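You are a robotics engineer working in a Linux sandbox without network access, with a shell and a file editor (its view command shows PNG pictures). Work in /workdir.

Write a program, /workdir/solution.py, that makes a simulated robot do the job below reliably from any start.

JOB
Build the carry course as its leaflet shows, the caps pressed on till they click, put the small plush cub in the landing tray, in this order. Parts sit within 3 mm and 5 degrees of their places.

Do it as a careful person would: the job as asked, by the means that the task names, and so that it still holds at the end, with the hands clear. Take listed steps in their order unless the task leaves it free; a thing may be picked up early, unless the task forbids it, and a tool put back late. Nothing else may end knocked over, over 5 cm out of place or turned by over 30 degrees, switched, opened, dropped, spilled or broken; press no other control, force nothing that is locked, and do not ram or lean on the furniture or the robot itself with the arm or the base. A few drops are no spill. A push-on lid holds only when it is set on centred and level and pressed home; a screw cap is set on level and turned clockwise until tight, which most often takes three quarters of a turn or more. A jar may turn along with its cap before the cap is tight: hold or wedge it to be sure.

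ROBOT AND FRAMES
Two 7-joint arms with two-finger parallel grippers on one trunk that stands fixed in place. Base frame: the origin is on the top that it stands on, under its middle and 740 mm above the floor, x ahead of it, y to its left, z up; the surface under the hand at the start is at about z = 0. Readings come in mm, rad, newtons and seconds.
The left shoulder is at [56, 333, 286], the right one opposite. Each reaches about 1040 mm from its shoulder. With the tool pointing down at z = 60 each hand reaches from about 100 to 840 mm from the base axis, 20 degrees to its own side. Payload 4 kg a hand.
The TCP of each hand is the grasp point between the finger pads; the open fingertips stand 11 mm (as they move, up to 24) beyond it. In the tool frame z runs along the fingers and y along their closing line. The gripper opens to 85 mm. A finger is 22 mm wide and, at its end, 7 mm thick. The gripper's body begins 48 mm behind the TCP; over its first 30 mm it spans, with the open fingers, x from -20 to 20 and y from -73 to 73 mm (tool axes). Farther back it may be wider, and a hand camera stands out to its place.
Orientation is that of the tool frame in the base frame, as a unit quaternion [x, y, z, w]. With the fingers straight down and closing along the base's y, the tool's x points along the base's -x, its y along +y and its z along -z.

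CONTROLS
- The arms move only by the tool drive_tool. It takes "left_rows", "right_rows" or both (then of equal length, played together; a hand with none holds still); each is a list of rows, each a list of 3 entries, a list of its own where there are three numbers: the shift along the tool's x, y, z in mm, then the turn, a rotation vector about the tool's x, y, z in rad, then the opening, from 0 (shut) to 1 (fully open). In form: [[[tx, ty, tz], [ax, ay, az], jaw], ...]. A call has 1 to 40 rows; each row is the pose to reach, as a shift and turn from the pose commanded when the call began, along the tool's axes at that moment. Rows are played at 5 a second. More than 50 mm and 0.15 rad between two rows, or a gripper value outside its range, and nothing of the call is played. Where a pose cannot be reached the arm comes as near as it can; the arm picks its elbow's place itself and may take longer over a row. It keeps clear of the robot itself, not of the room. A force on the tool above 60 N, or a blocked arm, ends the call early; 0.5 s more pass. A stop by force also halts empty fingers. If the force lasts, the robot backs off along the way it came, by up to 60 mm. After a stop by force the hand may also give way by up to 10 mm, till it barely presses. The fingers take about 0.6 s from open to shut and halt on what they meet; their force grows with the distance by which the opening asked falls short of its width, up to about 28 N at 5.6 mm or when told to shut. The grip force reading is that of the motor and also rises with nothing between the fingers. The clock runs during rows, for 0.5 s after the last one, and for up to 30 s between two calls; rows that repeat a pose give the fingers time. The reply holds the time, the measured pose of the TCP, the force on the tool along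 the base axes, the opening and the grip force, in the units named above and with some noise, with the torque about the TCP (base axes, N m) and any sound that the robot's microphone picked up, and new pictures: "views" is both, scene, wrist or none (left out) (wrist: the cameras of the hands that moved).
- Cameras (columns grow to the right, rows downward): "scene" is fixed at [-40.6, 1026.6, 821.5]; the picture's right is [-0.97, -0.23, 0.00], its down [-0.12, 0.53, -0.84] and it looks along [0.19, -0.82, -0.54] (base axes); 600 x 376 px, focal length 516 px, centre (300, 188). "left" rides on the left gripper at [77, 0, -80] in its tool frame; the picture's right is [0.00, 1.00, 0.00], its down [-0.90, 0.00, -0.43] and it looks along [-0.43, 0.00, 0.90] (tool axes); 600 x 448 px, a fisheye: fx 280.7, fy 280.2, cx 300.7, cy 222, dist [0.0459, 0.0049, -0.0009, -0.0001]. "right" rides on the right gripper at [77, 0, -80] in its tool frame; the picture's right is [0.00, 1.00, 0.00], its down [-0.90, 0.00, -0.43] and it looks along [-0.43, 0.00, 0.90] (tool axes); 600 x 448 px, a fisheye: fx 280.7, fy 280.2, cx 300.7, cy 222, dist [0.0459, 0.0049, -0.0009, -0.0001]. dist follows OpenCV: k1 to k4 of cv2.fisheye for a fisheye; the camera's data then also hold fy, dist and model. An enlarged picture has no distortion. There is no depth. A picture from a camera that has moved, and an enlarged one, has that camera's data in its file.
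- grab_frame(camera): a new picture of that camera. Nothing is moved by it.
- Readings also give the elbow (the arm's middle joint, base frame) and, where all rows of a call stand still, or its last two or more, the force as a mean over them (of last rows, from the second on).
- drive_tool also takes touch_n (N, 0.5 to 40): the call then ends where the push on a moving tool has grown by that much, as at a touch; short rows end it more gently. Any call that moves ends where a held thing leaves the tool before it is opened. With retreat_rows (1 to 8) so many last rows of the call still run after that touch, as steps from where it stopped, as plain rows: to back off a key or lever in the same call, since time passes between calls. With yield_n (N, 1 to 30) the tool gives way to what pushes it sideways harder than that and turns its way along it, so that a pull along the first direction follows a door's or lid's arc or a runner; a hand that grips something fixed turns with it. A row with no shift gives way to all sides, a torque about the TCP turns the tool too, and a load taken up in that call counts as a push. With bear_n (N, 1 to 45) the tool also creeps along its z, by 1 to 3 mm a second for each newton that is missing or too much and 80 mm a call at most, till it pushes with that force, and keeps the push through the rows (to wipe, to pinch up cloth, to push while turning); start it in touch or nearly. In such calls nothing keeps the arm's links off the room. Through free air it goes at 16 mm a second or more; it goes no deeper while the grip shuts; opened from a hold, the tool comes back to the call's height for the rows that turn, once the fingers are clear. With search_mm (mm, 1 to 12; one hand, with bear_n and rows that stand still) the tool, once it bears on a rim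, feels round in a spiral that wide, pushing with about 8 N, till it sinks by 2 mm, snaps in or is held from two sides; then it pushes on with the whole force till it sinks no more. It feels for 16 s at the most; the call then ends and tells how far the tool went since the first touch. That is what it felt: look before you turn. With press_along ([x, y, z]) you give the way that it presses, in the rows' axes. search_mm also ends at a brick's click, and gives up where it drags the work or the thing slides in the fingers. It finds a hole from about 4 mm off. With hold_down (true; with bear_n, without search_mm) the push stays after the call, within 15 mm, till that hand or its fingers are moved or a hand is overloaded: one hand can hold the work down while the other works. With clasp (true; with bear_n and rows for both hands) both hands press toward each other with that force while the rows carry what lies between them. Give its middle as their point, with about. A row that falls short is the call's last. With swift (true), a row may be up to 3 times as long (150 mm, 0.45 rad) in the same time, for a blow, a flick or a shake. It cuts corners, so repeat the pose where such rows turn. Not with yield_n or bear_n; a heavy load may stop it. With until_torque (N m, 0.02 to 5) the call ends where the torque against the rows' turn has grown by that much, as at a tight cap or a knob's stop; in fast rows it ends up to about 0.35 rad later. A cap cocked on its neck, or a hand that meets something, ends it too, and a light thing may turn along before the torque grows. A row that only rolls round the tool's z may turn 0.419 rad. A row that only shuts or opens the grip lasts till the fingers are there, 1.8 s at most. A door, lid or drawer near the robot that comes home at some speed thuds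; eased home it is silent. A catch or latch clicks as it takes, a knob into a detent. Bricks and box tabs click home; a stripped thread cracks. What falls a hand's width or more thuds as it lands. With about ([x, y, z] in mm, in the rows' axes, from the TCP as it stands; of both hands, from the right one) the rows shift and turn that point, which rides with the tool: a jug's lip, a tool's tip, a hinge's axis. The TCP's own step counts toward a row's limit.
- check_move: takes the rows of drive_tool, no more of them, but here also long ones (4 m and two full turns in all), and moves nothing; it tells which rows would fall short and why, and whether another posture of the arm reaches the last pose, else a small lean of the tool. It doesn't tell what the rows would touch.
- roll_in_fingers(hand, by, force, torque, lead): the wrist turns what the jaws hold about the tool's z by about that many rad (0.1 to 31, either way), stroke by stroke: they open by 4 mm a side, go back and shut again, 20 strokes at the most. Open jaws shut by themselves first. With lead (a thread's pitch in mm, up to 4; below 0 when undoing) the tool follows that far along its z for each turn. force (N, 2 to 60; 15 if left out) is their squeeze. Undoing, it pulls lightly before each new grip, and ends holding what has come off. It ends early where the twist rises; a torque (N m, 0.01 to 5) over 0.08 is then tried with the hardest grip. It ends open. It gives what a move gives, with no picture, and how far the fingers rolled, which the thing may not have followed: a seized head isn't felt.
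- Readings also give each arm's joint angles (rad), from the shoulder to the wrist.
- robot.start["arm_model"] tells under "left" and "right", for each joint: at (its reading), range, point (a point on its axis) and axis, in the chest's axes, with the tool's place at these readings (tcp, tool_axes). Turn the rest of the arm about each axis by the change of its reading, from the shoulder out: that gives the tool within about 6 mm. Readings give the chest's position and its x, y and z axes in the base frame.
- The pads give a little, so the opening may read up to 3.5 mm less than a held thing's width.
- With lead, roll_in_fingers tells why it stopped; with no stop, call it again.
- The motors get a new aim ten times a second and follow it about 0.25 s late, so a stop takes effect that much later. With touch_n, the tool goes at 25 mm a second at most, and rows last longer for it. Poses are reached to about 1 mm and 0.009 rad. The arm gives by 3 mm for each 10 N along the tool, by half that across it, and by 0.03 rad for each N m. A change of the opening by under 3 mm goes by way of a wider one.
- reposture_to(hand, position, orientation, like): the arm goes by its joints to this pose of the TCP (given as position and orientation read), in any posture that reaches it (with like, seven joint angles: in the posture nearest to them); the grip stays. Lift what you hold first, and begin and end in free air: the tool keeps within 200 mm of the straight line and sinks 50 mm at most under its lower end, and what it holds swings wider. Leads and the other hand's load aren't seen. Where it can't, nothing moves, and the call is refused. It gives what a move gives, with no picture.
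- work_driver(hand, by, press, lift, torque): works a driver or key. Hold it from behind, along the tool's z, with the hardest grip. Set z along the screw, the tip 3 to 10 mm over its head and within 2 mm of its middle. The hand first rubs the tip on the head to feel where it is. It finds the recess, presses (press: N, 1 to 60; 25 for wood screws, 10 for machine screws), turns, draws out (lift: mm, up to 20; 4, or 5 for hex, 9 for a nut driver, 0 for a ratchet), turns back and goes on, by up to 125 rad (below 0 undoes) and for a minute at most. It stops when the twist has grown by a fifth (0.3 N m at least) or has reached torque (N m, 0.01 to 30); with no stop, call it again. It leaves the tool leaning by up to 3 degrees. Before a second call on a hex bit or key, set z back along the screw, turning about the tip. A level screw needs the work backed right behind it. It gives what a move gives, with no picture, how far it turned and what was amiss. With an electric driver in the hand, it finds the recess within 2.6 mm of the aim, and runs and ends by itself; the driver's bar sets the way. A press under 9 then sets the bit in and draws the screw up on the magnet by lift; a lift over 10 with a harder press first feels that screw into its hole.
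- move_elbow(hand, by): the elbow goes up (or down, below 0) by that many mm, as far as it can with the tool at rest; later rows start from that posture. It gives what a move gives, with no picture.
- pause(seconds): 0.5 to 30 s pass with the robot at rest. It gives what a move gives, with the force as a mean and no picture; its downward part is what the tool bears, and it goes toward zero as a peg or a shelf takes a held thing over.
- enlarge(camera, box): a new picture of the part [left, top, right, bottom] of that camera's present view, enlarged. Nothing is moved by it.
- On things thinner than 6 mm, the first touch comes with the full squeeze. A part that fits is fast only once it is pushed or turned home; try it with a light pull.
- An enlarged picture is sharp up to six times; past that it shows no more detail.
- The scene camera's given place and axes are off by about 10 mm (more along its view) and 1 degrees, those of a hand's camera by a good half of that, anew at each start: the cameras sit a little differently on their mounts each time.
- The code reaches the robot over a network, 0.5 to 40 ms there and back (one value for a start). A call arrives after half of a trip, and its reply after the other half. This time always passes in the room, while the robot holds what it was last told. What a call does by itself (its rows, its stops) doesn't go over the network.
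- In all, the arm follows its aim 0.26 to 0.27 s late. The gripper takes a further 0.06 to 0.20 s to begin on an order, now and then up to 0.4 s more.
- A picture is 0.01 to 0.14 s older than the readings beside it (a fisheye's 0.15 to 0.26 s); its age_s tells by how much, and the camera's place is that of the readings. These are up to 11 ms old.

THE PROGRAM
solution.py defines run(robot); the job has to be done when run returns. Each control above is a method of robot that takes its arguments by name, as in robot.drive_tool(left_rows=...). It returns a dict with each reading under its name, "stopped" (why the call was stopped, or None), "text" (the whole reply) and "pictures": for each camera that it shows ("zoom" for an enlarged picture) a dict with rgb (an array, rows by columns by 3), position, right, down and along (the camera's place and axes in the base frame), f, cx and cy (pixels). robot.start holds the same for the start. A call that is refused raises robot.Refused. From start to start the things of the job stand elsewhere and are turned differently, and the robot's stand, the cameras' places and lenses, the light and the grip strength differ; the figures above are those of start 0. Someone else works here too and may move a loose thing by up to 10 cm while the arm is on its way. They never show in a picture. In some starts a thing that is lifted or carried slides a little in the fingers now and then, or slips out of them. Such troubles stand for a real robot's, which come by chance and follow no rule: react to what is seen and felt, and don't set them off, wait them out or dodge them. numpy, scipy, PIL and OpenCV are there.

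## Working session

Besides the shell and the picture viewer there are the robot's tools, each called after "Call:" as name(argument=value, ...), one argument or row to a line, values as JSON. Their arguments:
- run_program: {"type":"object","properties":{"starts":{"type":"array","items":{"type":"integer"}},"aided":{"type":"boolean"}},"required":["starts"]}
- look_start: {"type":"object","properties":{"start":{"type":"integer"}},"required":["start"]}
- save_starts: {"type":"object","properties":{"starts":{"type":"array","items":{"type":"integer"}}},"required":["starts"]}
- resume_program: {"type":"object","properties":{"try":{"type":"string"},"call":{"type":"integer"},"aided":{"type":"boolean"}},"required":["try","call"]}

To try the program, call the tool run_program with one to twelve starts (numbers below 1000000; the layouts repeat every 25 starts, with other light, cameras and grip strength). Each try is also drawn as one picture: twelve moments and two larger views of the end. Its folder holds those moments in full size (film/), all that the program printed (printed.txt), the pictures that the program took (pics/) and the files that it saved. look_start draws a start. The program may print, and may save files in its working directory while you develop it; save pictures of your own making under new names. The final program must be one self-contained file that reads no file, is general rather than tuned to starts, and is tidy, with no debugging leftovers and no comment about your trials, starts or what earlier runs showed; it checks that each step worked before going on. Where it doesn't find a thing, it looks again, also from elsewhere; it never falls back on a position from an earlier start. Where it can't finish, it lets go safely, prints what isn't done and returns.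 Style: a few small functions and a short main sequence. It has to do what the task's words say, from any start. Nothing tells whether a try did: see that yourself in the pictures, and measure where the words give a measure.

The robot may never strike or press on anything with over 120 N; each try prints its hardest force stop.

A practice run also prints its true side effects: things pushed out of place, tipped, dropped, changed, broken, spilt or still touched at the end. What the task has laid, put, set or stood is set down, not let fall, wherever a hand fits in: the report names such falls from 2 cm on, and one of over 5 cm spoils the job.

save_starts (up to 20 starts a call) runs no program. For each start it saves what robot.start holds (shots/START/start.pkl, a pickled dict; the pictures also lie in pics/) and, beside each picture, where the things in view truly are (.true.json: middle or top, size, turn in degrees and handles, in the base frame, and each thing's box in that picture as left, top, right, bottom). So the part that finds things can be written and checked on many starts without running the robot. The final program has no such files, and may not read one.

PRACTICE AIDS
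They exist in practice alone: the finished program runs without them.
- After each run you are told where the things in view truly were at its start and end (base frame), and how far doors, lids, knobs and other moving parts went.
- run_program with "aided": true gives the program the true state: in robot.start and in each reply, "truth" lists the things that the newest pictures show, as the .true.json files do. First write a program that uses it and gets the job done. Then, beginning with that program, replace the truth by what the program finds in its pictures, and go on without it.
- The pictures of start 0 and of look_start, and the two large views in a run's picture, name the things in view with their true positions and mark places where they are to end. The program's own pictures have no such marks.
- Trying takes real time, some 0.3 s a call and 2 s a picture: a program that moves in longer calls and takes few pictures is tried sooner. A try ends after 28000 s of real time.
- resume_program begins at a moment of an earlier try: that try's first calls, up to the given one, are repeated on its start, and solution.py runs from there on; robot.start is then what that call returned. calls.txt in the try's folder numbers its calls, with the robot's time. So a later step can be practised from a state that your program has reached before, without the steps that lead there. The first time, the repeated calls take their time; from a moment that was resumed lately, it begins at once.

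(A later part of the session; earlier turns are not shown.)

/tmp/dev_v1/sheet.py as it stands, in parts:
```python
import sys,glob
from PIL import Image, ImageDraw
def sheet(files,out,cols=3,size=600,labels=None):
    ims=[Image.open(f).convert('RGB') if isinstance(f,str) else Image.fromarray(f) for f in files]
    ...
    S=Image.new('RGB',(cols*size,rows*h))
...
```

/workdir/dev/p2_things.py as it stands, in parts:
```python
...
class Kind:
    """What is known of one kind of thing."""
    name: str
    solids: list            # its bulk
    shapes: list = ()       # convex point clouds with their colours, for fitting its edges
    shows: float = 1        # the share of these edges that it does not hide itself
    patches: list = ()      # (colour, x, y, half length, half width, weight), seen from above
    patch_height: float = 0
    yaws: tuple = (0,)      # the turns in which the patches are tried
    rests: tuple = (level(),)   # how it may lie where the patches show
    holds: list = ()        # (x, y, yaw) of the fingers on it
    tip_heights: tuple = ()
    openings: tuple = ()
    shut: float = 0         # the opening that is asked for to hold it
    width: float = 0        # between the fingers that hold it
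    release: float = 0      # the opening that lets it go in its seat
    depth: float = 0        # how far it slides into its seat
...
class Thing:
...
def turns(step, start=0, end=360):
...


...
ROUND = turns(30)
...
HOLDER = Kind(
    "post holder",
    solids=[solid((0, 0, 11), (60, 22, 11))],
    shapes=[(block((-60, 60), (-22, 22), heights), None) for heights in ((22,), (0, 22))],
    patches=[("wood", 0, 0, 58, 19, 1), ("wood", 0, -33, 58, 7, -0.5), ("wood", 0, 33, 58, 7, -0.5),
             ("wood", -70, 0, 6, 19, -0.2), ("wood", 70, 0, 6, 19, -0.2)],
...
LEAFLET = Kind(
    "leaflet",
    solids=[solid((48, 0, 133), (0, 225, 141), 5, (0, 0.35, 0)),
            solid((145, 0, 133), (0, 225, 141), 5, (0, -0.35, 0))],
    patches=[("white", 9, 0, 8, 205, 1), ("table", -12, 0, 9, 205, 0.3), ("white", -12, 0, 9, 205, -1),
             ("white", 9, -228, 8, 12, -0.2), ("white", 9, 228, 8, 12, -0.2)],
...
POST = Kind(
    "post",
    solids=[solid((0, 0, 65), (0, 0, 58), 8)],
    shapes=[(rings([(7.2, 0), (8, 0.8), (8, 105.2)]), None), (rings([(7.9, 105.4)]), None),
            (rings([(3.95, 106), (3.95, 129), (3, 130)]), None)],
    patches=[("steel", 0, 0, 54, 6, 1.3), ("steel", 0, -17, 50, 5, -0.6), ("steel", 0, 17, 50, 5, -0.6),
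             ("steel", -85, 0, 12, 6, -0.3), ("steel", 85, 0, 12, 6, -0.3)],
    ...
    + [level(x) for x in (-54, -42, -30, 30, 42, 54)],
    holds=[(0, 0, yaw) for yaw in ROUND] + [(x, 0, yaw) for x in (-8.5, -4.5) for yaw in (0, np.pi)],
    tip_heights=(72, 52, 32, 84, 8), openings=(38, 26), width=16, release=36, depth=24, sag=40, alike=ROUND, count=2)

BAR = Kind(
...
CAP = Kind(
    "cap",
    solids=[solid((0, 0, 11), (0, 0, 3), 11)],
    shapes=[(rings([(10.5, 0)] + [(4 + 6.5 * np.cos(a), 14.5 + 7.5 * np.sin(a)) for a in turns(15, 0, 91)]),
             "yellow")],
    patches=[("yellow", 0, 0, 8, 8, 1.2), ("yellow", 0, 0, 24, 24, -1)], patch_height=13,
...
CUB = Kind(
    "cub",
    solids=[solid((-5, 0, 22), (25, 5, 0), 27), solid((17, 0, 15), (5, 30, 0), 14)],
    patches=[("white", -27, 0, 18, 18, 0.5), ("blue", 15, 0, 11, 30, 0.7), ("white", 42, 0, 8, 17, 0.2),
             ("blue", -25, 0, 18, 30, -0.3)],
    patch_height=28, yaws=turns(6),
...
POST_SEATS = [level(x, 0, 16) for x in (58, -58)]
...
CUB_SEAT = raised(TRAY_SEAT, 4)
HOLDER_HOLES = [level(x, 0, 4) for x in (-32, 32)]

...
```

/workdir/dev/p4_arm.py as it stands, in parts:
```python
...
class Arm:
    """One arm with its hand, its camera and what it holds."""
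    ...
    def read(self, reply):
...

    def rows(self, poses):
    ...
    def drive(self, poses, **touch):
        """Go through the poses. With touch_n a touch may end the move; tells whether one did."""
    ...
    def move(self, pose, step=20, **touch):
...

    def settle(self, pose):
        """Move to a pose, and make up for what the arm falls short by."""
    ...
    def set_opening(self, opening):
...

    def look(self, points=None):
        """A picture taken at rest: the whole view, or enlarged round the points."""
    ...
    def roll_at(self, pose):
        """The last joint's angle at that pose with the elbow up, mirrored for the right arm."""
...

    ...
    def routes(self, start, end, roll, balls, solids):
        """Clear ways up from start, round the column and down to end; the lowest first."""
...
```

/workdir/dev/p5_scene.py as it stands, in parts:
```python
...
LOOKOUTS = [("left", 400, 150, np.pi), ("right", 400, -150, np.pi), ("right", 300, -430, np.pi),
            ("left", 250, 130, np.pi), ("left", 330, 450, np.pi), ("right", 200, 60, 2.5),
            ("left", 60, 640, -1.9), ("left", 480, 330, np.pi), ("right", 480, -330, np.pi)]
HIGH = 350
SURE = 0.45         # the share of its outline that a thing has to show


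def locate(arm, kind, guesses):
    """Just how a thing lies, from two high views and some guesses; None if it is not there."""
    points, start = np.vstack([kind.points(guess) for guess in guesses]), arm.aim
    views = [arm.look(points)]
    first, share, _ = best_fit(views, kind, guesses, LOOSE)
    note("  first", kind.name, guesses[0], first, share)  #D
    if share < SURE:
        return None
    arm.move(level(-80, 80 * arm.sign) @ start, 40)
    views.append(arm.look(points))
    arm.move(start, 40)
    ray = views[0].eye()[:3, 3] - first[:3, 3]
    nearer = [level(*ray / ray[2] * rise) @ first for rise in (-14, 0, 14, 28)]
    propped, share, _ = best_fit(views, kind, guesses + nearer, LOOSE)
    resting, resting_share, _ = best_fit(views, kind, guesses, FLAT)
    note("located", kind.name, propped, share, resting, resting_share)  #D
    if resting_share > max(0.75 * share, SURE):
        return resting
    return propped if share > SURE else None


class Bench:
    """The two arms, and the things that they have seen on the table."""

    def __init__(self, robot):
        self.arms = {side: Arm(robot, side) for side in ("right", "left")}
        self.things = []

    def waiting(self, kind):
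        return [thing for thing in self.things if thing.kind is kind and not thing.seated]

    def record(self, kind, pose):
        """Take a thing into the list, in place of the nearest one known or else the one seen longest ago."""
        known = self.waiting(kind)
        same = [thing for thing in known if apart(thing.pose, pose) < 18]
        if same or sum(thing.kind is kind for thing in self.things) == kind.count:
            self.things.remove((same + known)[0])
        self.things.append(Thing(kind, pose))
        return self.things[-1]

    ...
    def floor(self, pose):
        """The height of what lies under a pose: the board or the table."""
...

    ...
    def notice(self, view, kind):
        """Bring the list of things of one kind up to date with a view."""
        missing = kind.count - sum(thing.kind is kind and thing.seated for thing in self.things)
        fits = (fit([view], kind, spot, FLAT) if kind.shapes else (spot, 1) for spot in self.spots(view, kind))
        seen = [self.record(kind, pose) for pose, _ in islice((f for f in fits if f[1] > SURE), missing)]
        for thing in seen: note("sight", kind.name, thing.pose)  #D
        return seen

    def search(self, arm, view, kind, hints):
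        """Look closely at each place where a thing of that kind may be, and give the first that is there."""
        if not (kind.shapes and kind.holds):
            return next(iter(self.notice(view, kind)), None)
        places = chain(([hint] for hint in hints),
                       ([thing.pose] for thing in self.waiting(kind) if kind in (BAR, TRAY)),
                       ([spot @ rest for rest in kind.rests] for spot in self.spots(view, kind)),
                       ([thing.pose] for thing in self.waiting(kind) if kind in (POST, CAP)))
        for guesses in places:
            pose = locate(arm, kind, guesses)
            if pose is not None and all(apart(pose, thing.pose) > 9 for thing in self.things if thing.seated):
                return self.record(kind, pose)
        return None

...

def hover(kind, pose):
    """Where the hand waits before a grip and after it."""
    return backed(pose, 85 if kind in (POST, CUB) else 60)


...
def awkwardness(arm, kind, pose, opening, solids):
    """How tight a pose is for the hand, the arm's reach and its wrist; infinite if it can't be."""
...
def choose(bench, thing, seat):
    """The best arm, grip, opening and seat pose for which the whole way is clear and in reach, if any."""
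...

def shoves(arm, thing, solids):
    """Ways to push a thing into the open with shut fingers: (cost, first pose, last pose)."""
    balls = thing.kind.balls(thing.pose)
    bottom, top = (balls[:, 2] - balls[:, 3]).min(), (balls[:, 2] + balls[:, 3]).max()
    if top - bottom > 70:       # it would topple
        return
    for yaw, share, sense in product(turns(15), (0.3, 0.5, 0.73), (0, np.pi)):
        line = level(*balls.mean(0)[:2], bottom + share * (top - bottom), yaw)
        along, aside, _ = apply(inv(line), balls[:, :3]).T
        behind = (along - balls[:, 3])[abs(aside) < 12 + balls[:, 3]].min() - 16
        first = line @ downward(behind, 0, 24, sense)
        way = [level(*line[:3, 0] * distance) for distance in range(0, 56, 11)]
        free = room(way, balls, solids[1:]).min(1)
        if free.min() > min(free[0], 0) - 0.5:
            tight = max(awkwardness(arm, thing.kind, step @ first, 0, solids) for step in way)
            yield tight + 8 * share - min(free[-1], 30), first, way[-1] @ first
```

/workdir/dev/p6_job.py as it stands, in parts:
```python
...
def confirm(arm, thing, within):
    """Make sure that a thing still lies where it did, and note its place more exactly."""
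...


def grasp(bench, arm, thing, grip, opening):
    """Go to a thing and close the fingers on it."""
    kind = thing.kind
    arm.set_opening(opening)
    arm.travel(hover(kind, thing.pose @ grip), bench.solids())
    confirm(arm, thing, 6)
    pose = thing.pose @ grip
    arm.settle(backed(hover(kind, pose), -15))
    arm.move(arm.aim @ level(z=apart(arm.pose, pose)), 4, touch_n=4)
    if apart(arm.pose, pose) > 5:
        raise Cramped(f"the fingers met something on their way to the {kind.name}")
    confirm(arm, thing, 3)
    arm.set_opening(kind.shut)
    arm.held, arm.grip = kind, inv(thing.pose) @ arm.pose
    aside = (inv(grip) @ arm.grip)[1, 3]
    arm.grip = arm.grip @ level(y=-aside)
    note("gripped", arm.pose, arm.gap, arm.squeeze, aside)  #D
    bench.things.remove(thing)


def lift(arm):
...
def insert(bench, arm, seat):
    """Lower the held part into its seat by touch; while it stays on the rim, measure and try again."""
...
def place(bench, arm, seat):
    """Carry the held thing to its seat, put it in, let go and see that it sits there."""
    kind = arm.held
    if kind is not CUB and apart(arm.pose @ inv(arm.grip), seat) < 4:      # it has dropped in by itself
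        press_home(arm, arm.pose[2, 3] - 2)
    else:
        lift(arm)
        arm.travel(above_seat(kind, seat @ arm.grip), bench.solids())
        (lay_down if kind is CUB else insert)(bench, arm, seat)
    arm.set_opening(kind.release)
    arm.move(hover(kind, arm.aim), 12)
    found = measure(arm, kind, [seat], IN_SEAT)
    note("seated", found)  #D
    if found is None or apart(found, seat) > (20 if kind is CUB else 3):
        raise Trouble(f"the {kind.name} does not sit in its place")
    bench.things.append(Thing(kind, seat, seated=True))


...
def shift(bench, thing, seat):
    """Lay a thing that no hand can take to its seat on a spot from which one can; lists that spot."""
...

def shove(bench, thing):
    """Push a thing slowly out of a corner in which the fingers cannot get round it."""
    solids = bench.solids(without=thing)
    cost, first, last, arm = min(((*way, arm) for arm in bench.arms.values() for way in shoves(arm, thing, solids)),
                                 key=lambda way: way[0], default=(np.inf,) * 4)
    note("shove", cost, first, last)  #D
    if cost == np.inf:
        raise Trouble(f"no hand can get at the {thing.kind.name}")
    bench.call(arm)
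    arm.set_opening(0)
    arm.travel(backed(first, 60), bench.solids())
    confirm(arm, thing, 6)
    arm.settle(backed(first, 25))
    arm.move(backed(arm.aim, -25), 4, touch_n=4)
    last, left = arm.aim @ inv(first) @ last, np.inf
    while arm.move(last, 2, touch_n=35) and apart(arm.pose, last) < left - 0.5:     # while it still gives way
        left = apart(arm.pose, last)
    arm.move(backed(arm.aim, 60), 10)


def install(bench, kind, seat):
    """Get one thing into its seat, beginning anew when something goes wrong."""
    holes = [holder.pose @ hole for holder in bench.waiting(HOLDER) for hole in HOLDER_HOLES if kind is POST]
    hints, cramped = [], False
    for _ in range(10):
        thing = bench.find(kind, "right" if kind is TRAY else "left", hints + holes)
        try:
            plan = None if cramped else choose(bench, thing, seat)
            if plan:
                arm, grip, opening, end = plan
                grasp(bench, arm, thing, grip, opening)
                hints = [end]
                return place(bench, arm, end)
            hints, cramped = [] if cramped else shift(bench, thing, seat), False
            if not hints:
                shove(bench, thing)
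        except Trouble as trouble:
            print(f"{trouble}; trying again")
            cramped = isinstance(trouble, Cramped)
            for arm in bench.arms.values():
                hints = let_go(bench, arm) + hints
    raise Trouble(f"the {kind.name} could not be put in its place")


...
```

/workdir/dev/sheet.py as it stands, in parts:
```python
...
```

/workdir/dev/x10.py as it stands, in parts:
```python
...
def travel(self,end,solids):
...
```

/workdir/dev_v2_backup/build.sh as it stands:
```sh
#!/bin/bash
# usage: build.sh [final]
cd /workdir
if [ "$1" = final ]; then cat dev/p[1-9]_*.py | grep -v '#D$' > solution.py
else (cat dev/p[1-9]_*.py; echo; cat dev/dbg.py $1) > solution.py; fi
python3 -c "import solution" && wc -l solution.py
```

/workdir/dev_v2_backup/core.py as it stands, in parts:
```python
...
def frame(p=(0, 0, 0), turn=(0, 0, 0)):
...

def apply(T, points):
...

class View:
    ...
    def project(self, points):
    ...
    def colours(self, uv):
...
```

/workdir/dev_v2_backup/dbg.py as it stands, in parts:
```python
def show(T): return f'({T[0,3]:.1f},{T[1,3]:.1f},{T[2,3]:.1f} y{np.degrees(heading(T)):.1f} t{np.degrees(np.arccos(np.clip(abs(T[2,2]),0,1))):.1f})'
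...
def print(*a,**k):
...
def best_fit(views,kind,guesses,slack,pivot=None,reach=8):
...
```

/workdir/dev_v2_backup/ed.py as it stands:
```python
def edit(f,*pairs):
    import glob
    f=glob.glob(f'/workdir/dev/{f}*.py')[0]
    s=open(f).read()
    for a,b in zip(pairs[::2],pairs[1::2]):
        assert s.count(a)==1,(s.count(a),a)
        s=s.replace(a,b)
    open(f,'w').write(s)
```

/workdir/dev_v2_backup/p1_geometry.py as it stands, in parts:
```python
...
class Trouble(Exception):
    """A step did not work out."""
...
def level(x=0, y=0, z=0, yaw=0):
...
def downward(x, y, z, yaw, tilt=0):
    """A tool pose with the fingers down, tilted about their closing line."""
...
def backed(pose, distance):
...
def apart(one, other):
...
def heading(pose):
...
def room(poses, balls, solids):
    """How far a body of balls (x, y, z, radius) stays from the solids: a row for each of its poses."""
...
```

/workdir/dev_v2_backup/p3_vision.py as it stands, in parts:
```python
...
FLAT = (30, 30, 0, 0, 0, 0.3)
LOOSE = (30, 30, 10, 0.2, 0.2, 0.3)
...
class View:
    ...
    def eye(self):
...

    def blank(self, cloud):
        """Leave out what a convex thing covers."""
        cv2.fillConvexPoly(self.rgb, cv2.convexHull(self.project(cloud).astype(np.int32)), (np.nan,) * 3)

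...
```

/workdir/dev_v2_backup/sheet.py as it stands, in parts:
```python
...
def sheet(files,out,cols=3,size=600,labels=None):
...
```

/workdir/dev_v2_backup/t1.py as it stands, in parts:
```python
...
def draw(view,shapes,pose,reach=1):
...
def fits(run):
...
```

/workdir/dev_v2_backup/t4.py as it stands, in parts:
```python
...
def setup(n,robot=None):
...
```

```bash
cd /workdir; cat > dev/t9.py <<'EOF'
exec(open('dev/t1.py').read())
C=[]
for run in ('020_start50','020_start51','020_start52','020_start53','020_start55','020_start56'):
    F=[e for e in fits(run) if e['kind']=='post' and len(e['pics'])==2 and len(e['guesses'])>5 and tuple(e['slack'])==FLAT]
    last=None
    for e in F:
        p=e['guesses'][0]
        if last is not None and apart(p,last)<10: continue
        last=p; C.append(e)
print(len(C))
def variants(p):
    flip=level(z=53)@frame(turn=(np.pi,0,0))@level(z=-53)
    return [p@f@level(0,y,z) for f in (level(),flip) for y in (0,-4,4) for z in (0,-8,8,-16,16)]
ims=[];lab=[]
for e in C:
    V=e['views'](); t=time.time()
    p,s,_=best_fit(V,POST,e['guesses'][:4],FLAT); o=[s]
    for it in range(2):
        p,s,_=best_fit(V,POST,variants(p),FLAT,reach=3); o.append(s)
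    q,s2,_=best_fit(V,POST,[p@level(z=53)@frame((-h,0,0),(0,a,0))@level(z=-53) for h,a in ((0,0),(8,.14),(8,-.14),(16,0),(-8,.14),(-8,-.14))],LOOSE,reach=4)
    q,s3,_=best_fit(V,POST,variants(q),LOOSE,reach=3)
    print(e['run'],e['call'],show(p),np.round(o,2),show(q),round(s2,2),round(s3,2),f'{time.time()-t:.0f}s',flush=True)
    ims.append(draw(V[0],POST.shapes,q)); lab.append(f"{e['run']} {e['call']} {o[-1]:.2f} {s3:.2f}")
sheet(ims,'v/a.png',6,320,lab)
EOF
timeout 570 python3 dev/t9.py
```

```text
22
020_start50 158 (424.6,195.0,8.0 y-88.3 t90.0) [0.61 0.72 0.73] (424.6,193.0,9.6 y-88.1 t89.0) 0.74 0.73 3s
020_start50 223 (425.5,137.6,8.0 y-90.2 t90.0) [0.68 0.84 0.82] (425.4,137.3,6.3 y-90.2 t89.7) 0.81 0.81 3s
020_start50 256 (425.2,87.3,8.0 y-89.8 t90.0) [0.83 0.84 0.84] (425.2,86.6,7.1 y-89.8 t89.6) 0.85 0.85 3s
020_start50 283 (425.4,37.1,8.0 y-90.1 t90.0) [0.38 0.49 0.73] (425.2,35.7,5.2 y-90.1 t89.5) 0.76 0.77 3s
020_start50 305 (413.6,-118.1,8.0 y79.3 t90.0) [0.19 0.22 0.24] (434.1,-22.2,2.8 y-99.6 t83.6) 0.24 0.29 3s
020_start50 341 (425.7,33.0,8.0 y-90.1 t90.0) [0.69 0.71 0.71] (426.4,33.1,6.0 y-90.4 t89.2) 0.71 0.72 3s
020_start50 374 (425.8,88.2,8.0 y-90.4 t90.0) [0.82 0.81 0.81] (425.8,87.9,7.7 y-90.4 t89.9) 0.83 0.83 2s
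020_start50 401 (425.7,38.8,8.0 y-90.2 t90.0) [0.59 0.71 0.71] (425.5,39.6,5.8 y-90.0 t88.1) 0.7 0.69 2s
020_start50 432 (425.8,38.6,8.0 y-90.2 t90.0) [0.82 0.82 0.83] (425.8,37.8,8.8 y-90.3 t89.0) 0.85 0.86 2s
020_start50 466 (426.7,87.0,8.0 y-90.2 t90.0) [0.73 0.73 0.74] (427.0,86.9,9.9 y-90.3 t88.9) 0.79 0.79 3s
020_start50 493 (426.5,37.0,8.0 y-90.1 t90.0) [0.82 0.81 0.81] (426.4,36.1,7.1 y-90.1 t89.6) 0.79 0.8 3s
020_start51 146 (513.6,118.3,8.0 y-118.7 t90.0) [0.77 0.76 0.77] (513.5,119.1,9.7 y-118.7 t89.9) 0.79 0.79 3s
020_start51 270 (276.7,121.8,8.0 y169.8 t90.0) [0.44 0.46 0.47] (274.7,122.8,36.9 y170.0 t74.8) 0.74 0.77 3s
020_start52 146 (414.0,59.2,8.0 y34.6 t90.0) [0.49 0.49 0.5 ] (499.9,119.2,9.6 y-146.5 t86.4) 0.6 0.64 3s
020_start52 186 (290.0,286.4,8.0 y78.0 t90.0) [0.31 0.77 0.78] (290.4,286.4,9.0 y78.3 t89.3) 0.81 0.8 3s
020_start52 281 (59.3,137.6,8.0 y47.7 t90.0) [0.74 0.74 0.73] (59.8,137.3,9.5 y47.9 t89.5) 0.76 0.76 4s
020_start53 151 (643.7,97.3,8.0 y103.8 t90.0) [0.17 0.37 0.36] (646.8,98.2,6.9 y103.9 t88.1) 0.34 0.37 2s
020_start55 148 (418.2,129.1,8.0 y-90.4 t90.0) [0.36 0.43 0.46] (421.0,116.9,10.2 y-90.5 t84.5) 0.49 0.53 3s
020_start56 199 (441.9,22.8,8.0 y-78.4 t90.0) [0.73 0.73 0.72] (442.0,22.5,8.1 y-78.4 t89.1) 0.74 0.75 3s
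020_start56 780 (38.3,-169.3,8.0 y-34.1 t90.0) [0.57 0.61 0.62] (39.0,-167.9,11.0 y-34.1 t89.7) 0.79 0.79 4s
020_start56 868 (218.7,-90.2,24.0 y-2.0 t90.0) [0.57 0.67 0.82] (219.5,-89.7,24.9 y-1.3 t88.9) 0.86 0.86 3s
020_start56 918 (217.3,-95.4,24.0 y0.0 t90.0) [0.55 0.66 0.85] (218.2,-95.1,24.6 y0.8 t88.8) 0.89 0.89 3s
```

View /workdir/v/a.png

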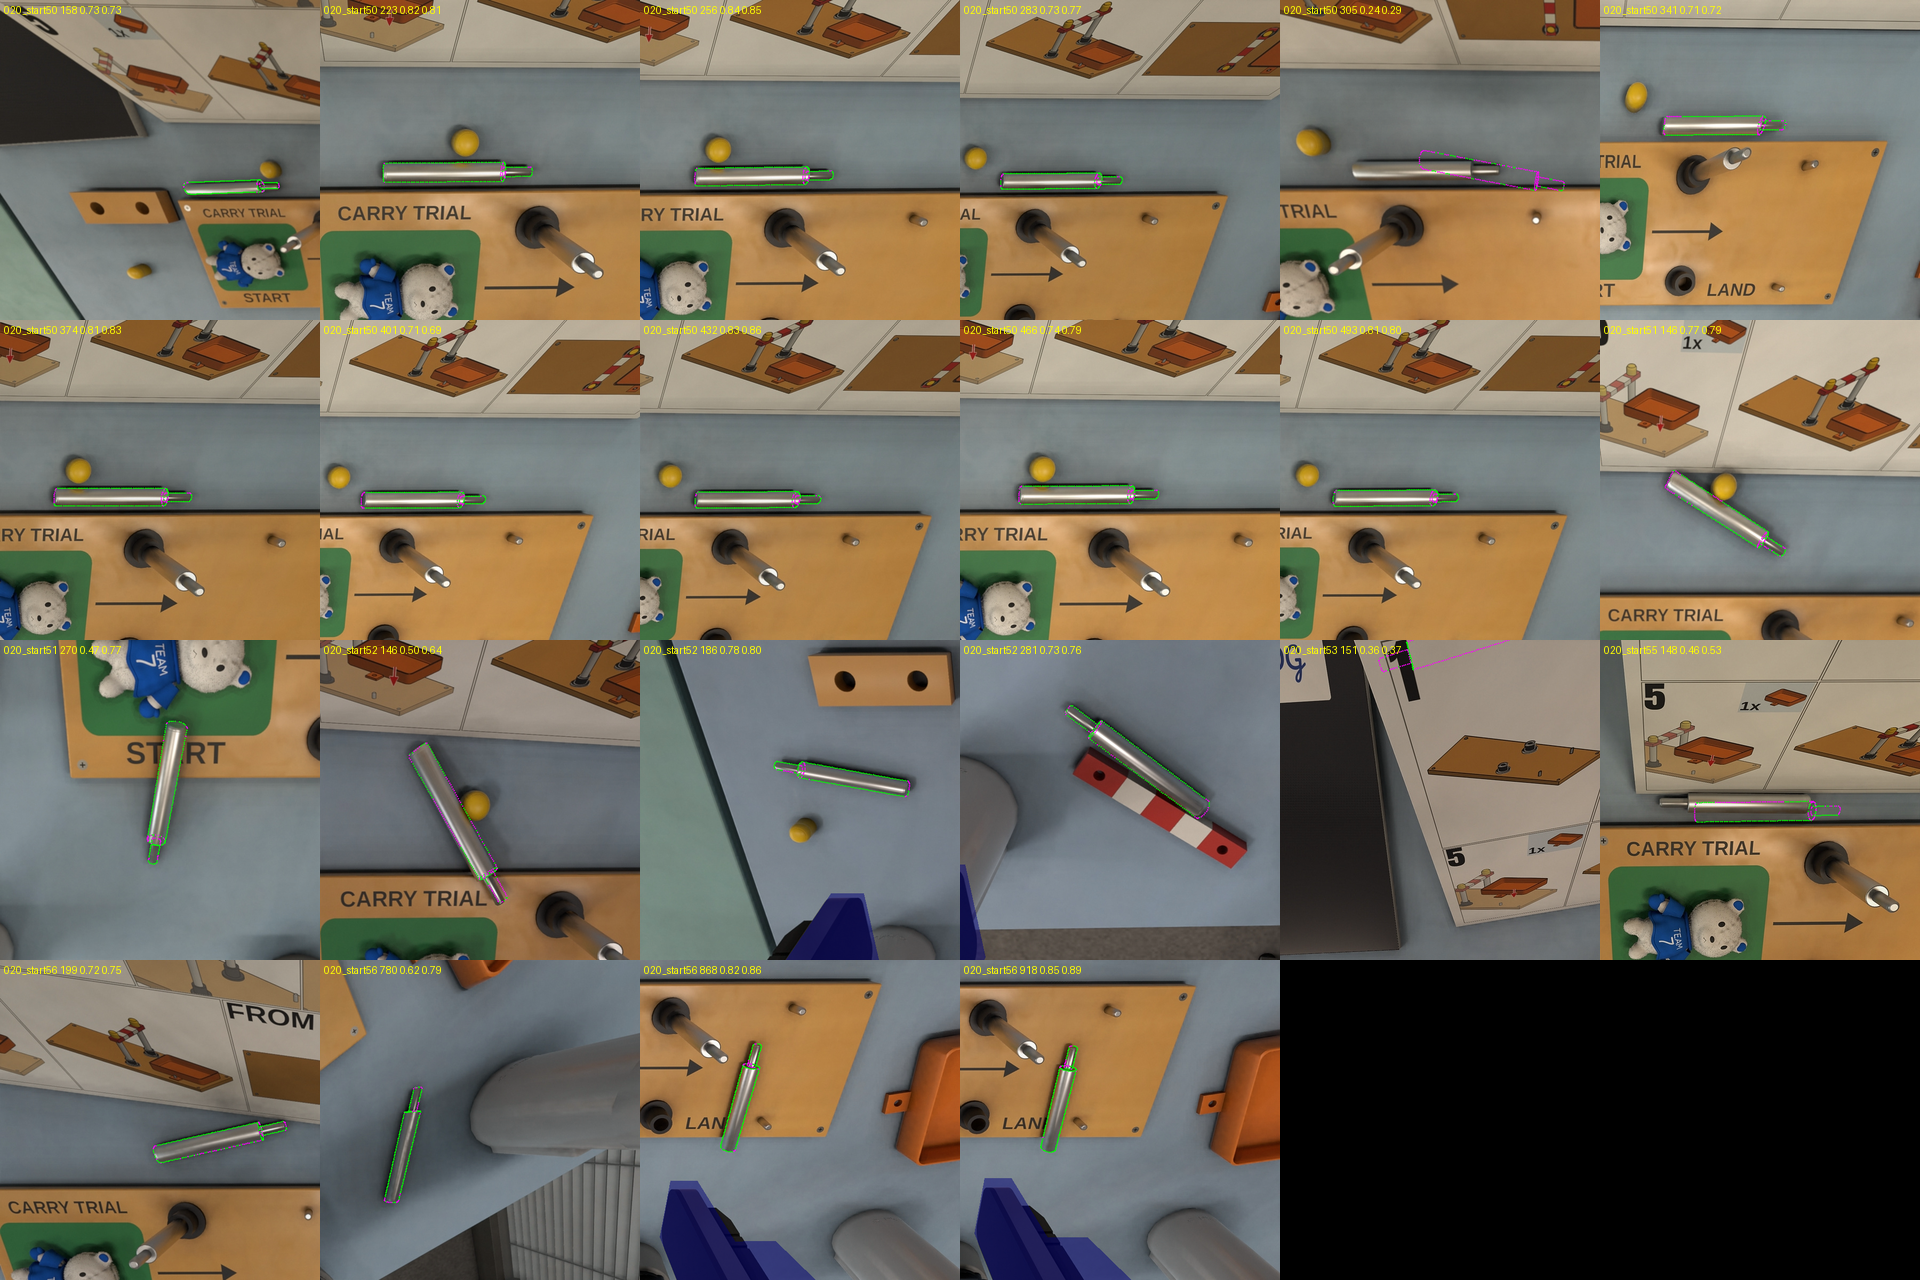

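```bash
cd /workdir; cat > /tmp/e6.py <<'EOF'
import sys; sys.path.insert(0,'dev')
from ed import edit
edit('p2_',
'''    shows: float = 1        # the share of these edges that it does not hide itself
''','''    shows: float = 1        # the share of these edges that it does not hide itself
    sure: float = 0.45      # the share of them that has to be found
    mixups: list = ()       # how a fit of it may be off
''',
'''    patches=[("steel", 0, 0, 54''','''    sure=0.6,
    mixups=[level(0, y, 53 + z) @ frame((x, 0, 0), (0, pitch, 0)) @ frame(turn=(flip, 0, 0)) @ level(z=-53)
            for flip, y, z, (x, pitch) in product((0, np.pi), (0, -5, 5), (0, -8, 8, -16, 16),
                                                  ((0, 0), *product((-8, 8), (-0.15, 0.15))))],
    patches=[("steel", 0, 0, 54''',
'''    holds=[(0, 0, yaw) for yaw in ROUND] + [(x, 0, yaw) for x in (-8.5, -4.5) for yaw in (0, np.pi)],
''','''    holds=[(0, 0, yaw) for yaw in ROUND]
    + [(x, x * roll, roll + yaw) for x, roll in ((-8.5, 0), (-4.5, 0), (-7, -0.2), (-7, 0.2)) for yaw in (0, np.pi)],
''',
'openings=(38, 26), width=16','openings=(38, 24), width=16')
s=open('dev/p5_scene.py').read()
def section(a,b=None): return s[s.index(a):s.index(b) if b else None]
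edit('p5_',
'''SURE = 0.45         # the share of its outline that a thing has to show
''','',
section('def locate','class Bench'),
'''def thorough_fit(views, kind, guesses, slack):
    """The best fit from the guesses; while it is poor, it is tried again from poses round about."""
    pose, share, _ = best_fit(views, kind, guesses, slack)
    for _ in range(2):
        others = [other for other in (pose @ mixup for mixup in kind.mixups)
                  if slack is LOOSE or np.allclose(other[2], pose[2])]
        if others and share < 0.75:
            pose, share, _ = best_fit(views, kind, others, slack, reach=4)
    return pose, share


def locate(arm, kind, guesses):
    """Just how a thing lies, from two high views and some guesses; None if it is not there."""
    points, start = np.vstack([kind.points(guess) for guess in guesses]), arm.aim
    views = [arm.look(points)]
    first, share, _ = best_fit(views, kind, guesses, LOOSE)
    note("  first", kind.name, guesses[0], first, share)  #D
    if share < 0.4 or views[0].in_sight(kind.points(first)) < 0.7:
        return None
    arm.move(level(-80, 80 * arm.sign) @ start, 40)
    views.append(arm.look(points))
    arm.move(start, 40)
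    ray = views[0].eye()[:3, 3] - first[:3, 3]
    nearer = [level(*ray / ray[2] * rise) @ first for rise in (-14, 0, 14, 28)]
    propped, share = thorough_fit(views, kind, guesses + nearer, LOOSE)
    resting, resting_share = thorough_fit(views, kind, guesses, FLAT)
    note("located", kind.name, propped, share, resting, resting_share)  #D
    if resting_share > max(0.78 * share, kind.sure):
        return resting
    return propped if share > kind.sure else None


''',
'if f[1] > SURE), missing)','if f[1] > kind.sure), missing)',
section('def shoves'),
'''def shoves(arm, thing, solids):
    """Ways to push or drag a thing into the open with shut fingers: (cost, first pose, last pose, dragged)."""
    balls = thing.kind.balls(thing.pose)
    bottom, top = (balls[:, 2] - balls[:, 3]).min(), (balls[:, 2] + balls[:, 3]).max()
    if top - bottom > 70:       # it would topple
        return
    for yaw, share in product(turns(15), (0.3, 0.5, 0.73, 1)):
        line = level(*balls.mean(0)[:2], bottom + share * (top - bottom), yaw)
        along, aside, _ = apply(inv(line), balls[:, :3]).T
        behind = (along - balls[:, 3])[abs(aside) < 12 + balls[:, 3]].min() - 16
        behind, stroke = (-8, 35) if share == 1 else (behind, 55)
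        way = [level(*line[:3, 0] * distance) for distance in np.linspace(0, stroke, 6)]
        free = room(way, balls, solids[1:]).min(1)
        if free.min() < min(free[0], 0) - 0.5 or free[-1] < free[0] + 3:
            continue
        for sense, lean in product((0, np.pi), [(0, 0, 0)] + [(*tilt, 0) for tilt in LEANS]):
            first = line @ frame((behind, 0, 11 * norm(lean)), lean) @ downward(0, 0, 24, sense)
            tight = max(awkwardness(arm, thing.kind, step @ first, 0, solids) for step in way[::5])
            yield tight + 8 * share + 20 * norm(lean) - min(free[-1], 30), first, way[-1] @ first, share == 1

''',
'''

def hover(''','''
LEANS = [(0.3, 0), (-0.3, 0), (0, 0.3), (0, -0.3)]


def hover(''')
edit('p3_','''    def blank(self, cloud):''','''    def in_sight(self, points):
        """The share of the points that lie in the picture and are not hidden by the hand."""
        return np.isfinite(self.colours(self.project(points)[None])).mean()

    def blank(self, cloud):''')
s=open('dev/p6_job.py').read()
edit('p6_',
section('def shove(','def install'),
'''def shove(bench, thing):
    """Push or drag a thing slowly out of a corner in which the fingers cannot get round it."""
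    solids = bench.solids(without=thing)
    ways = [(*way, arm) for arm in bench.arms.values() for way in shoves(arm, thing, solids) if way[0] < np.inf]
    if not ways:
        raise Trouble(f"no hand can get at the {thing.kind.name}")
    _, first, last, dragged, arm = min(ways, key=lambda way: way[0])
    note("shove", _, first, last, dragged)  #D
    bench.call(arm)
    arm.set_opening(0)
    arm.travel(backed(first, 60), bench.solids())
    confirm(arm, thing, 6)
    arm.settle(backed(first, 25))
    arm.move(backed(arm.aim, -25 - 6 * dragged), 3, touch_n=4)
    last, left = arm.aim @ inv(first) @ last, np.inf
    if dragged:
        arm.move(last, 3, bear_n=5)
    else:
        while arm.move(last, 2, touch_n=35) and apart(arm.pose, last) < left - 0.5:     # while it gives way
            left = apart(arm.pose, last)
    arm.move(backed(arm.aim, 60), 10)


''',
'''    if found is None or apart(found, seat) > (20 if kind is CUB else 3):''',
'''    middle = kind.solids[0][0]
    if found is None or apart(found @ middle, seat @ middle) > (20 if kind is CUB else 4):''')
EOF
python3 /tmp/e6.py; grep -n "SURE" dev/p*.py; cat > dev/t6.py <<'EOF'
import sys; sys.path.insert(0,'dev')
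exec(open('dev/t4.py').read().split("if __name__")[0])
def note(*a): pass
Arm.can_follow=lambda s,p: True
def call(b,a):
    lo=next(l for l in LOOKOUTS if l[0]==a.side); a.pose=a.aim=downward(*lo[1:3],HIGH,lo[3]); a.roll=a.roll_at(a.aim)
Bench.call=call
class Done(Exception): pass
def grasp(b,a,t,g,o): raise Done(a.side[0]+show(t.pose@g))
def attempt(b,th,depth=0):
    p=choose(b,th,POST_SEATS[1])
    if p: return 'direct '+p[0].side[0]+show(th.pose@p[1])
    try: shift(b,th,POST_SEATS[1])
    except Done as d: return f'shift {d}'
    W=[w for a in b.arms.values() for w in shoves(a,th,b.solids(th)) if w[0]<np.inf]
    if not W or depth>2: return 'NONE'
    c,f,l,d=min(W,key=lambda w:w[0]); mv=(l-f)[:3,3]*(0.5 if d else 0.9)
    th.pose=level(*mv)@th.pose
    return f'{"drag" if d else "push"} {mv[0]:.0f},{mv[1]:.0f} t{show(f).split("t")[1][:-1]} > '+attempt(b,th,depth+1)
rng=np.random.default_rng(int(sys.argv[1])); res=[]
while len(res)<int(sys.argv[2]):
    n=int(rng.integers(20)); b=setup(n); bx=b.things[0].pose[0,3]; b.things.remove(b.waiting(POST)[0])
    th=b.waiting(POST)[0]; th.pose=b.things[0].pose@POST_SEATS[0]; th.seated=True
    sp=level(bx+rng.uniform(95,190),rng.uniform(-100,250),0,rng.choice([1.57,-1.57])+rng.normal()*.25) if sys.argv[3]=='lane' else level(bx+rng.uniform(-170,160),rng.uniform(-150,330),0,rng.uniform(0,6.28))
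    sp[2,3]=b.floor(sp)
    th=Thing(POST,sp@POST.rests[0]); sol=b.solids()
    if room([np.eye(4)],POST.balls(th.pose),sol).min()<-0.1: continue
    b.things.append(th); t=time.time(); out=attempt(b,th)
    res.append(out); print(n,f'{sp[0,3]-bx+320:.0f},{sp[1,3]:.0f},{np.degrees(heading(sp)):.0f} leaf {b.waiting(LEAFLET)[0].pose[0,3]-bx+320:.0f}: {out} {time.time()-t:.0f}s',flush=True)
EOF
timeout 560 python3 dev/t6.py 0 30 lane
```

```text
17 441,-86,-88 leaf 490: direct r(441.9,-134.2,26.6 y-88.5 t44.0) 1s
3 502,112,-76 leaf 547: drag -15,9 t17.2 > drag -15,9 t0.0 > shift l(379.6,95.8,30.5 y103.6 t0.0) 10s
12 504,186,-89 leaf 549: shift l(503.8,190.5,30.5 y-89.4 t0.0) 2s
1 466,5,-75 leaf 517: shift r(470.3,-9.6,30.5 y105.0 t0.0) 2s
8 427,135,95 leaf 503: drag 12,-12 t17.2 > direct l(436.7,150.8,26.6 y95.0 t44.0) 2s
7 477,141,-93 leaf 542: direct r(476.4,132.4,26.6 y-93.0 t44.0) 1s
13 446,108,-79 leaf 483: NONE 1s
11 434,-68,83 leaf 544: NONE 1s
18 510,232,-77 leaf 530: shift l(513.0,217.5,30.5 y103.4 t0.0) 2s
16 462,85,-99 leaf 476: drag 0,18 t0.0 > shift l(463.0,107.7,30.5 y-99.0 t0.0) 3s
1 485,149,99 leaf 517: direct l(477.2,196.9,26.6 y99.0 t44.0) 0s
17 497,243,79 leaf 490: direct l(506.0,291.2,26.6 y-100.6 t44.0) 0s
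7 507,211,82 leaf 542: direct l(514.5,259.5,26.6 y81.6 t44.0) 0s
13 456,238,102 leaf 483: direct l(454.1,246.5,26.6 y102.0 t44.0) 0s
15 438,211,79 leaf 543: drag 12,12 t0.0 > direct l(459.7,270.9,26.6 y-101.1 t44.0) 2s
15 468,1,-85 leaf 543: shift l(469.6,-14.0,30.5 y95.2 t0.0) 3s
1 471,197,-85 leaf 517: shift l(474.4,162.0,30.5 y94.9 t0.0) 4s
15 494,-97,78 leaf 543: drag -17,-5 t17.2 > drag -9,15 t0.0 > direct l(477.9,-38.3,26.6 y78.4 t44.0) 4s
2 477,-4,78 leaf 502: drag -9,15 t17.2 > push -13,-48 t17.2 > shift l(454.4,-41.7,30.5 y77.8 t0.0) 5s
9 456,71,97 leaf 531: direct l(349.7,119.3,26.6 y97.3 t44.0) 0s
12 464,21,-66 leaf 549: shift r(469.5,6.8,30.5 y113.6 t0.0) 2s
5 506,224,-111 leaf 436: NONE 2s
12 438,-51,-93 leaf 549: direct r(436.0,-99.1,26.6 y-92.9 t44.0) 1s
8 488,242,72 leaf 503: direct l(503.8,288.5,26.6 y-108.4 t44.0) 0s
19 433,135,80 leaf 476: direct l(440.9,183.3,26.6 y80.4 t44.0) 0s
10 486,-38,92 leaf 544: direct l(483.7,10.6,26.6 y92.3 t44.0) 1s
18 484,-69,92 leaf 530: direct l(482.3,-20.7,26.6 y91.9 t44.0) 1s
19 460,219,-93 leaf 476: shift l(459.1,204.4,30.5 y-92.8 t0.0) 2s
4 475,74,-99 leaf 516: direct r(467.4,25.8,26.6 y-99.2 t44.0) 1s
14 490,-68,-100 leaf 524: direct r(481.6,-115.4,26.6 y-100.0 t44.0) 1s
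```

```bash
cd /workdir; cat > /tmp/e7.py <<'EOF'
import sys; sys.path.insert(0,'dev')
from ed import edit
s=open('dev/p5_scene.py').read()
def section(a,b=None): return s[s.index(a):s.index(b) if b else None]
edit('p5_',
section('        places = chain(','            pose = locate('),
'''        known = [[thing.pose] for thing in self.waiting(kind)[::-1]]
        spots = ([spot @ rest for rest in kind.rests] for spot in self.spots(view, kind))
        trusted = kind is not CAP and self.all_known(kind)
        for guesses in chain([[hint] for hint in hints], *((known, spots) if trusted else (spots, known))):
''',
'''    def record(self''','''    def all_known(self, kind):
        return sum(thing.kind is kind for thing in self.things) == kind.count

    def record(self''',
'if same or sum(thing.kind is kind for thing in self.things) == kind.count:','if same or self.all_known(kind):')
edit('p2_','for x in (-32, 32)]','for x in (32, -32)]')
edit('p6_','''    holes = [holder.pose @ hole for holder in bench.waiting(HOLDER) for hole in HOLDER_HOLES if kind is POST]
''','','hints + holes)','hints)','hints = [end]\n','hints = [end, thing.pose]\n',
'''    last, left = arm.aim @ inv(first) @ last, np.inf
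''','''    bench.things.remove(thing)
    last, left = arm.aim @ inv(first) @ last, np.inf
''')
EOF
python3 /tmp/e7.py; grep -n "yaws=turns(6, 0, 180)" dev/p2_things.py; cat > dev/x10.py <<'EOF'
DROPS={'post':2}     # per kind: how many are dropped
PICK=[0,1]           # steps to run
_rng=[];_done={}
_travel=Arm.travel
_install=install
def install(bench,kind,seat):
    _done['now']=DROPS.get(kind.name,0)>0; DROPS[kind.name]=DROPS.get(kind.name,0)-1
    try: _install(bench,kind,seat)
    except Trouble as t: print('FAILED',t)
def travel(self,end,solids):
    if not (self.held and _done.get('now')): return _travel(self,end,solids)
    _done['now']=False
    if not _rng: _rng.append(np.random.default_rng(int(self.robot.start['pictures']['left']['rgb'].sum())))
    route=next(self.routes(self.aim,end,self.roll,self.balls(),solids))
    k=int(_rng[0].integers(0,len(route)-1)); rows=self.rows((route+[route[-1]]*6)[:k+5])
    for row in rows[self.side+'_rows'][k:k+2]: row[2]=min((self.gap+(50 if self.held is CUB else 14))/85,1)
    rep=self.robot.drive_tool(**rows); self.read(rep); self.aim=self.pose
    note('DROPPED',self.held.name,route[k]@inv(self.grip),rep.get('heard'))
    self.drive([self.aim]*2)
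    return _travel(self,end,solids)
Arm.travel=travel
STEPS=[STEPS[i] for i in PICK]
EOF
sed -i 's/for _ in range(10):\n        thing/X/' dev/p6_job.py; dev/build.sh dev/x10.py
```

```text
81:    patch_height=19, yaws=turns(6, 0, 180))
1268 solution.py
```

Call:
run_program(
  starts=[50,52,53,56,57,58],
)

```text
start 50: the program ran to its end; ended at 531 s after 321 calls; force stops 0; side effects: none; picture: runs/021_start50/film.png
truly, at the start (base frame, mm): hurdle post middle [400.0, 322.0, 69.0], turned -90.0 degrees; hurdle post middle [400.0, 258.0, 69.0], turned -90.0 degrees; striped crossbar middle [83.0, 141.0, 6.0], turned -121.0 degrees; landing tray middle [283.0, -396.0, 17.0], turned -175.0 degrees; post cap middle [297.0, 323.0, 11.0], turned -62.0 degrees; post cap middle [449.0, 68.0, 11.0], turned 142.0 degrees; small plush cub middle [320.0, 122.0, 36.0]; landing tray top [283.0, -396.0, 4.0], turned -175.0 degrees; course leaflet middle [601.0, -17.0, 133.0], turned -91.0 degrees; black lab book middle [630.0, 340.0, 7.0], turned -87.0 degrees
truly, at the end (base frame, mm): hurdle post middle [262.0, 0.0, 81.0], turned -95.0 degrees; hurdle post middle [378.0, 0.0, 81.0], turned 121.0 degrees; striped crossbar middle [83.0, 141.0, 6.0], turned -121.0 degrees; landing tray middle [283.0, -396.0, 17.0], turned -175.0 degrees; post cap middle [297.0, 323.0, 11.0], turned -62.0 degrees; post cap middle [449.0, 68.0, 11.0], turned 142.0 degrees; small plush cub middle [316.0, 121.0, 36.0]; landing tray top [283.0, -396.0, 4.0], turned -175.0 degrees
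the post is not in the fingers; trying again
the post is not in the fingers; trying again
the post does not go into its place; trying again
The course is built and the cub lies in the tray.

start 52: the program ran to its end; ended at 375 s after 244 calls; force stops 0; side effects: none; picture: runs/021_start52/film.png
truly, at the start (base frame, mm): hurdle post middle [400.0, 322.0, 69.0], turned -90.0 degrees; hurdle post middle [400.0, 258.0, 69.0], turned -90.0 degrees; striped crossbar middle [67.0, 163.0, 6.0], turned 151.0 degrees; landing tray middle [356.0, -364.0, 17.0], turned -113.0 degrees; post cap middle [443.0, 108.0, 11.0], turned 143.0 degrees; post cap middle [243.0, 402.0, 11.0], turned 64.0 degrees; small plush cub middle [320.0, 122.0, 36.0]; landing tray top [356.0, -364.0, 4.0], turned -113.0 degrees; course leaflet middle [598.0, -18.0, 133.0], turned -93.0 degrees; black lab book middle [630.0, 340.0, 7.0], turned -87.0 degrees
truly, at the end (base frame, mm): hurdle post middle [378.0, 0.0, 81.0], turned -120.0 degrees; hurdle post middle [262.0, 0.0, 81.0], turned -155.0 degrees; striped crossbar middle [67.0, 163.0, 6.0], turned 151.0 degrees; landing tray middle [356.0, -364.0, 17.0], turned -113.0 degrees; post cap middle [466.0, 110.0, 11.0], turned 126.0 degrees; post cap middle [243.0, 402.0, 11.0], turned 64.0 degrees; small plush cub middle [320.0, 122.0, 36.0]; landing tray top [356.0, -364.0, 4.0], turned -113.0 degrees
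the post is not in the fingers; trying again
the post is not in the fingers; trying again
The course is built and the cub lies in the tray.

start 53: the program ran to its end; ended at 1174 s after 630 calls; force stops 0; side effects: none; picture: runs/021_start53/film.png
truly, at the start (base frame, mm): hurdle post middle [300.0, 322.0, 69.0], turned -90.0 degrees; hurdle post middle [300.0, 258.0, 69.0], turned -90.0 degrees; striped crossbar middle [191.0, 366.0, 6.0], turned 132.0 degrees; landing tray middle [258.0, -345.0, 17.0], turned 22.0 degrees; post cap middle [337.0, 372.0, 11.0], turned 62.0 degrees; post cap middle [44.0, 110.0, 11.0], turned 164.0 degrees; small plush cub middle [220.0, 122.0, 36.0]; landing tray top [258.0, -345.0, 4.0], turned 22.0 degrees; course leaflet middle [542.0, -23.0, 133.0], turned -81.0 degrees; black lab book middle [530.0, 340.0, 7.0], turned -87.0 degrees
truly, at the end (base frame, mm): hurdle post middle [278.0, 0.0, 81.0], turned -120.0 degrees; hurdle post middle [-8.0, -215.0, 8.0], turned 15.0 degrees; striped crossbar middle [191.0, 366.0, 6.0], turned 132.0 degrees; landing tray middle [258.0, -345.0, 17.0], turned 22.0 degrees; post cap middle [337.0, 372.0, 11.0], turned 62.0 degrees; post cap middle [44.0, 110.0, 11.0], turned 164.0 degrees; small plush cub middle [220.0, 122.0, 36.0]; landing tray top [258.0, -345.0, 4.0], turned 22.0 degrees; white lab book middle [530.0, -450.0, 7.0], turned -94.0 degrees; black lab book middle [530.0, 340.0, 7.0], turned -87.0 degrees
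the post is not in the fingers; trying again
the post is not in the fingers; trying again
FAILED the post was not found
The course is built and the cub lies in the tray.

start 56: the program ran to its end; ended at 590 s after 367 calls; force stops 0; side effects: none; picture: runs/021_start56/film.png
truly, at the start (base frame, mm): hurdle post middle [400.0, 322.0, 69.0], turned -90.0 degrees; hurdle post middle [400.0, 258.0, 69.0], turned -90.0 degrees; striped crossbar middle [230.0, 329.0, 6.0], turned -174.0 degrees; landing tray middle [282.0, -354.0, 17.0], turned -170.0 degrees; post cap middle [324.0, 256.0, 11.0], turned 72.0 degrees; post cap middle [361.0, 401.0, 11.0], turned -53.0 degrees; small plush cub middle [320.0, 122.0, 36.0]; landing tray top [282.0, -354.0, 4.0], turned -170.0 degrees; course leaflet middle [578.0, -33.0, 133.0], turned -97.0 degrees; black lab book middle [630.0, 340.0, 7.0], turned -87.0 degrees
truly, at the end (base frame, mm): hurdle post middle [378.0, 0.0, 81.0], turned -120.0 degrees; hurdle post middle [262.0, 0.0, 81.0], turned -92.0 degrees; striped crossbar middle [230.0, 329.0, 6.0], turned -174.0 degrees; landing tray middle [282.0, -354.0, 17.0], turned -170.0 degrees; post cap middle [324.0, 256.0, 11.0], turned 72.0 degrees; post cap middle [361.0, 401.0, 11.0], turned -53.0 degrees; small plush cub middle [320.0, 122.0, 36.0]; landing tray top [282.0, -354.0, 4.0], turned -170.0 degrees
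the post is not in the fingers; trying again
the post does not go into its place; trying again
The course is built and the cub lies in the tray.

start 57: the program ran to its end; ended at 794 s after 486 calls; force stops 0; side effects: none; picture: runs/021_start57/film.png
truly, at the start (base frame, mm): hurdle post middle [400.0, 322.0, 69.0], turned -90.0 degrees; hurdle post middle [400.0, 258.0, 69.0], turned -90.0 degrees; striped crossbar middle [312.0, 361.0, 6.0], turned -10.0 degrees; landing tray middle [317.0, -364.0, 17.0], turned 70.0 degrees; post cap middle [450.0, 242.0, 11.0], turned -94.0 degrees; post cap middle [443.0, 97.0, 11.0], turned -65.0 degrees; small plush cub middle [320.0, 122.0, 36.0]; landing tray top [317.0, -364.0, 4.0], turned 70.0 degrees; black lab book middle [630.0, 340.0, 7.0], turned -87.0 degrees; course leaflet middle [638.0, -68.0, 133.0], turned -92.0 degrees
truly, at the end (base frame, mm): hurdle post middle [107.0, 414.0, 8.0], turned 124.0 degrees; hurdle post middle [378.0, 0.0, 81.0], turned 176.0 degrees; striped crossbar middle [312.0, 361.0, 6.0], turned -10.0 degrees; landing tray middle [317.0, -364.0, 17.0], turned 70.0 degrees; post cap middle [450.0, 242.0, 11.0], turned -94.0 degrees; post cap middle [443.0, 97.0, 11.0], turned -65.0 degrees; small plush cub middle [320.0, 122.0, 36.0]; landing tray top [317.0, -364.0, 4.0], turned 70.0 degrees
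the post is not in the fingers; trying again
the post is not in the fingers; trying again
the post is no longer where it was; trying again
the fingers met something on their way to the post; trying again
FAILED the post was not found
The course is built and the cub lies in the tray.

start 58: the program ran to its end; ended at 313 s after 210 calls; force stops 0; side effects: none; picture: runs/021_start58/film.png
truly, at the start (base frame, mm): hurdle post middle [400.0, 322.0, 69.0], turned -90.0 degrees; hurdle post middle [400.0, 258.0, 69.0], turned -90.0 degrees; striped crossbar middle [216.0, 320.0, 6.0], turned -162.0 degrees; landing tray middle [353.0, -361.0, 17.0], turned 62.0 degrees; post cap middle [343.0, 258.0, 11.0], turned 18.0 degrees; post cap middle [299.0, 307.0, 11.0], turned -125.0 degrees; small plush cub middle [320.0, 122.0, 36.0]; landing tray top [353.0, -361.0, 4.0], turned 62.0 degrees; course leaflet middle [599.0, -30.0, 133.0], turned -89.0 degrees; black lab book middle [630.0, 340.0, 7.0], turned -87.0 degrees
truly, at the end (base frame, mm): hurdle post middle [262.0, 0.0, 81.0], turned -26.0 degrees; hurdle post middle [378.0, 0.0, 81.0], turned -164.0 degrees; striped crossbar middle [216.0, 320.0, 6.0], turned -162.0 degrees; landing tray middle [353.0, -361.0, 17.0], turned 62.0 degrees; post cap middle [343.0, 258.0, 11.0], turned 18.0 degrees; post cap middle [299.0, 307.0, 11.0], turned -125.0 degrees; small plush cub middle [330.0, 133.0, 36.0]; landing tray top [353.0, -361.0, 4.0], turned 62.0 degrees
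the post is not in the fingers; trying again
the post is not in the fingers; trying again
The course is built and the cub lies in the tray.
```

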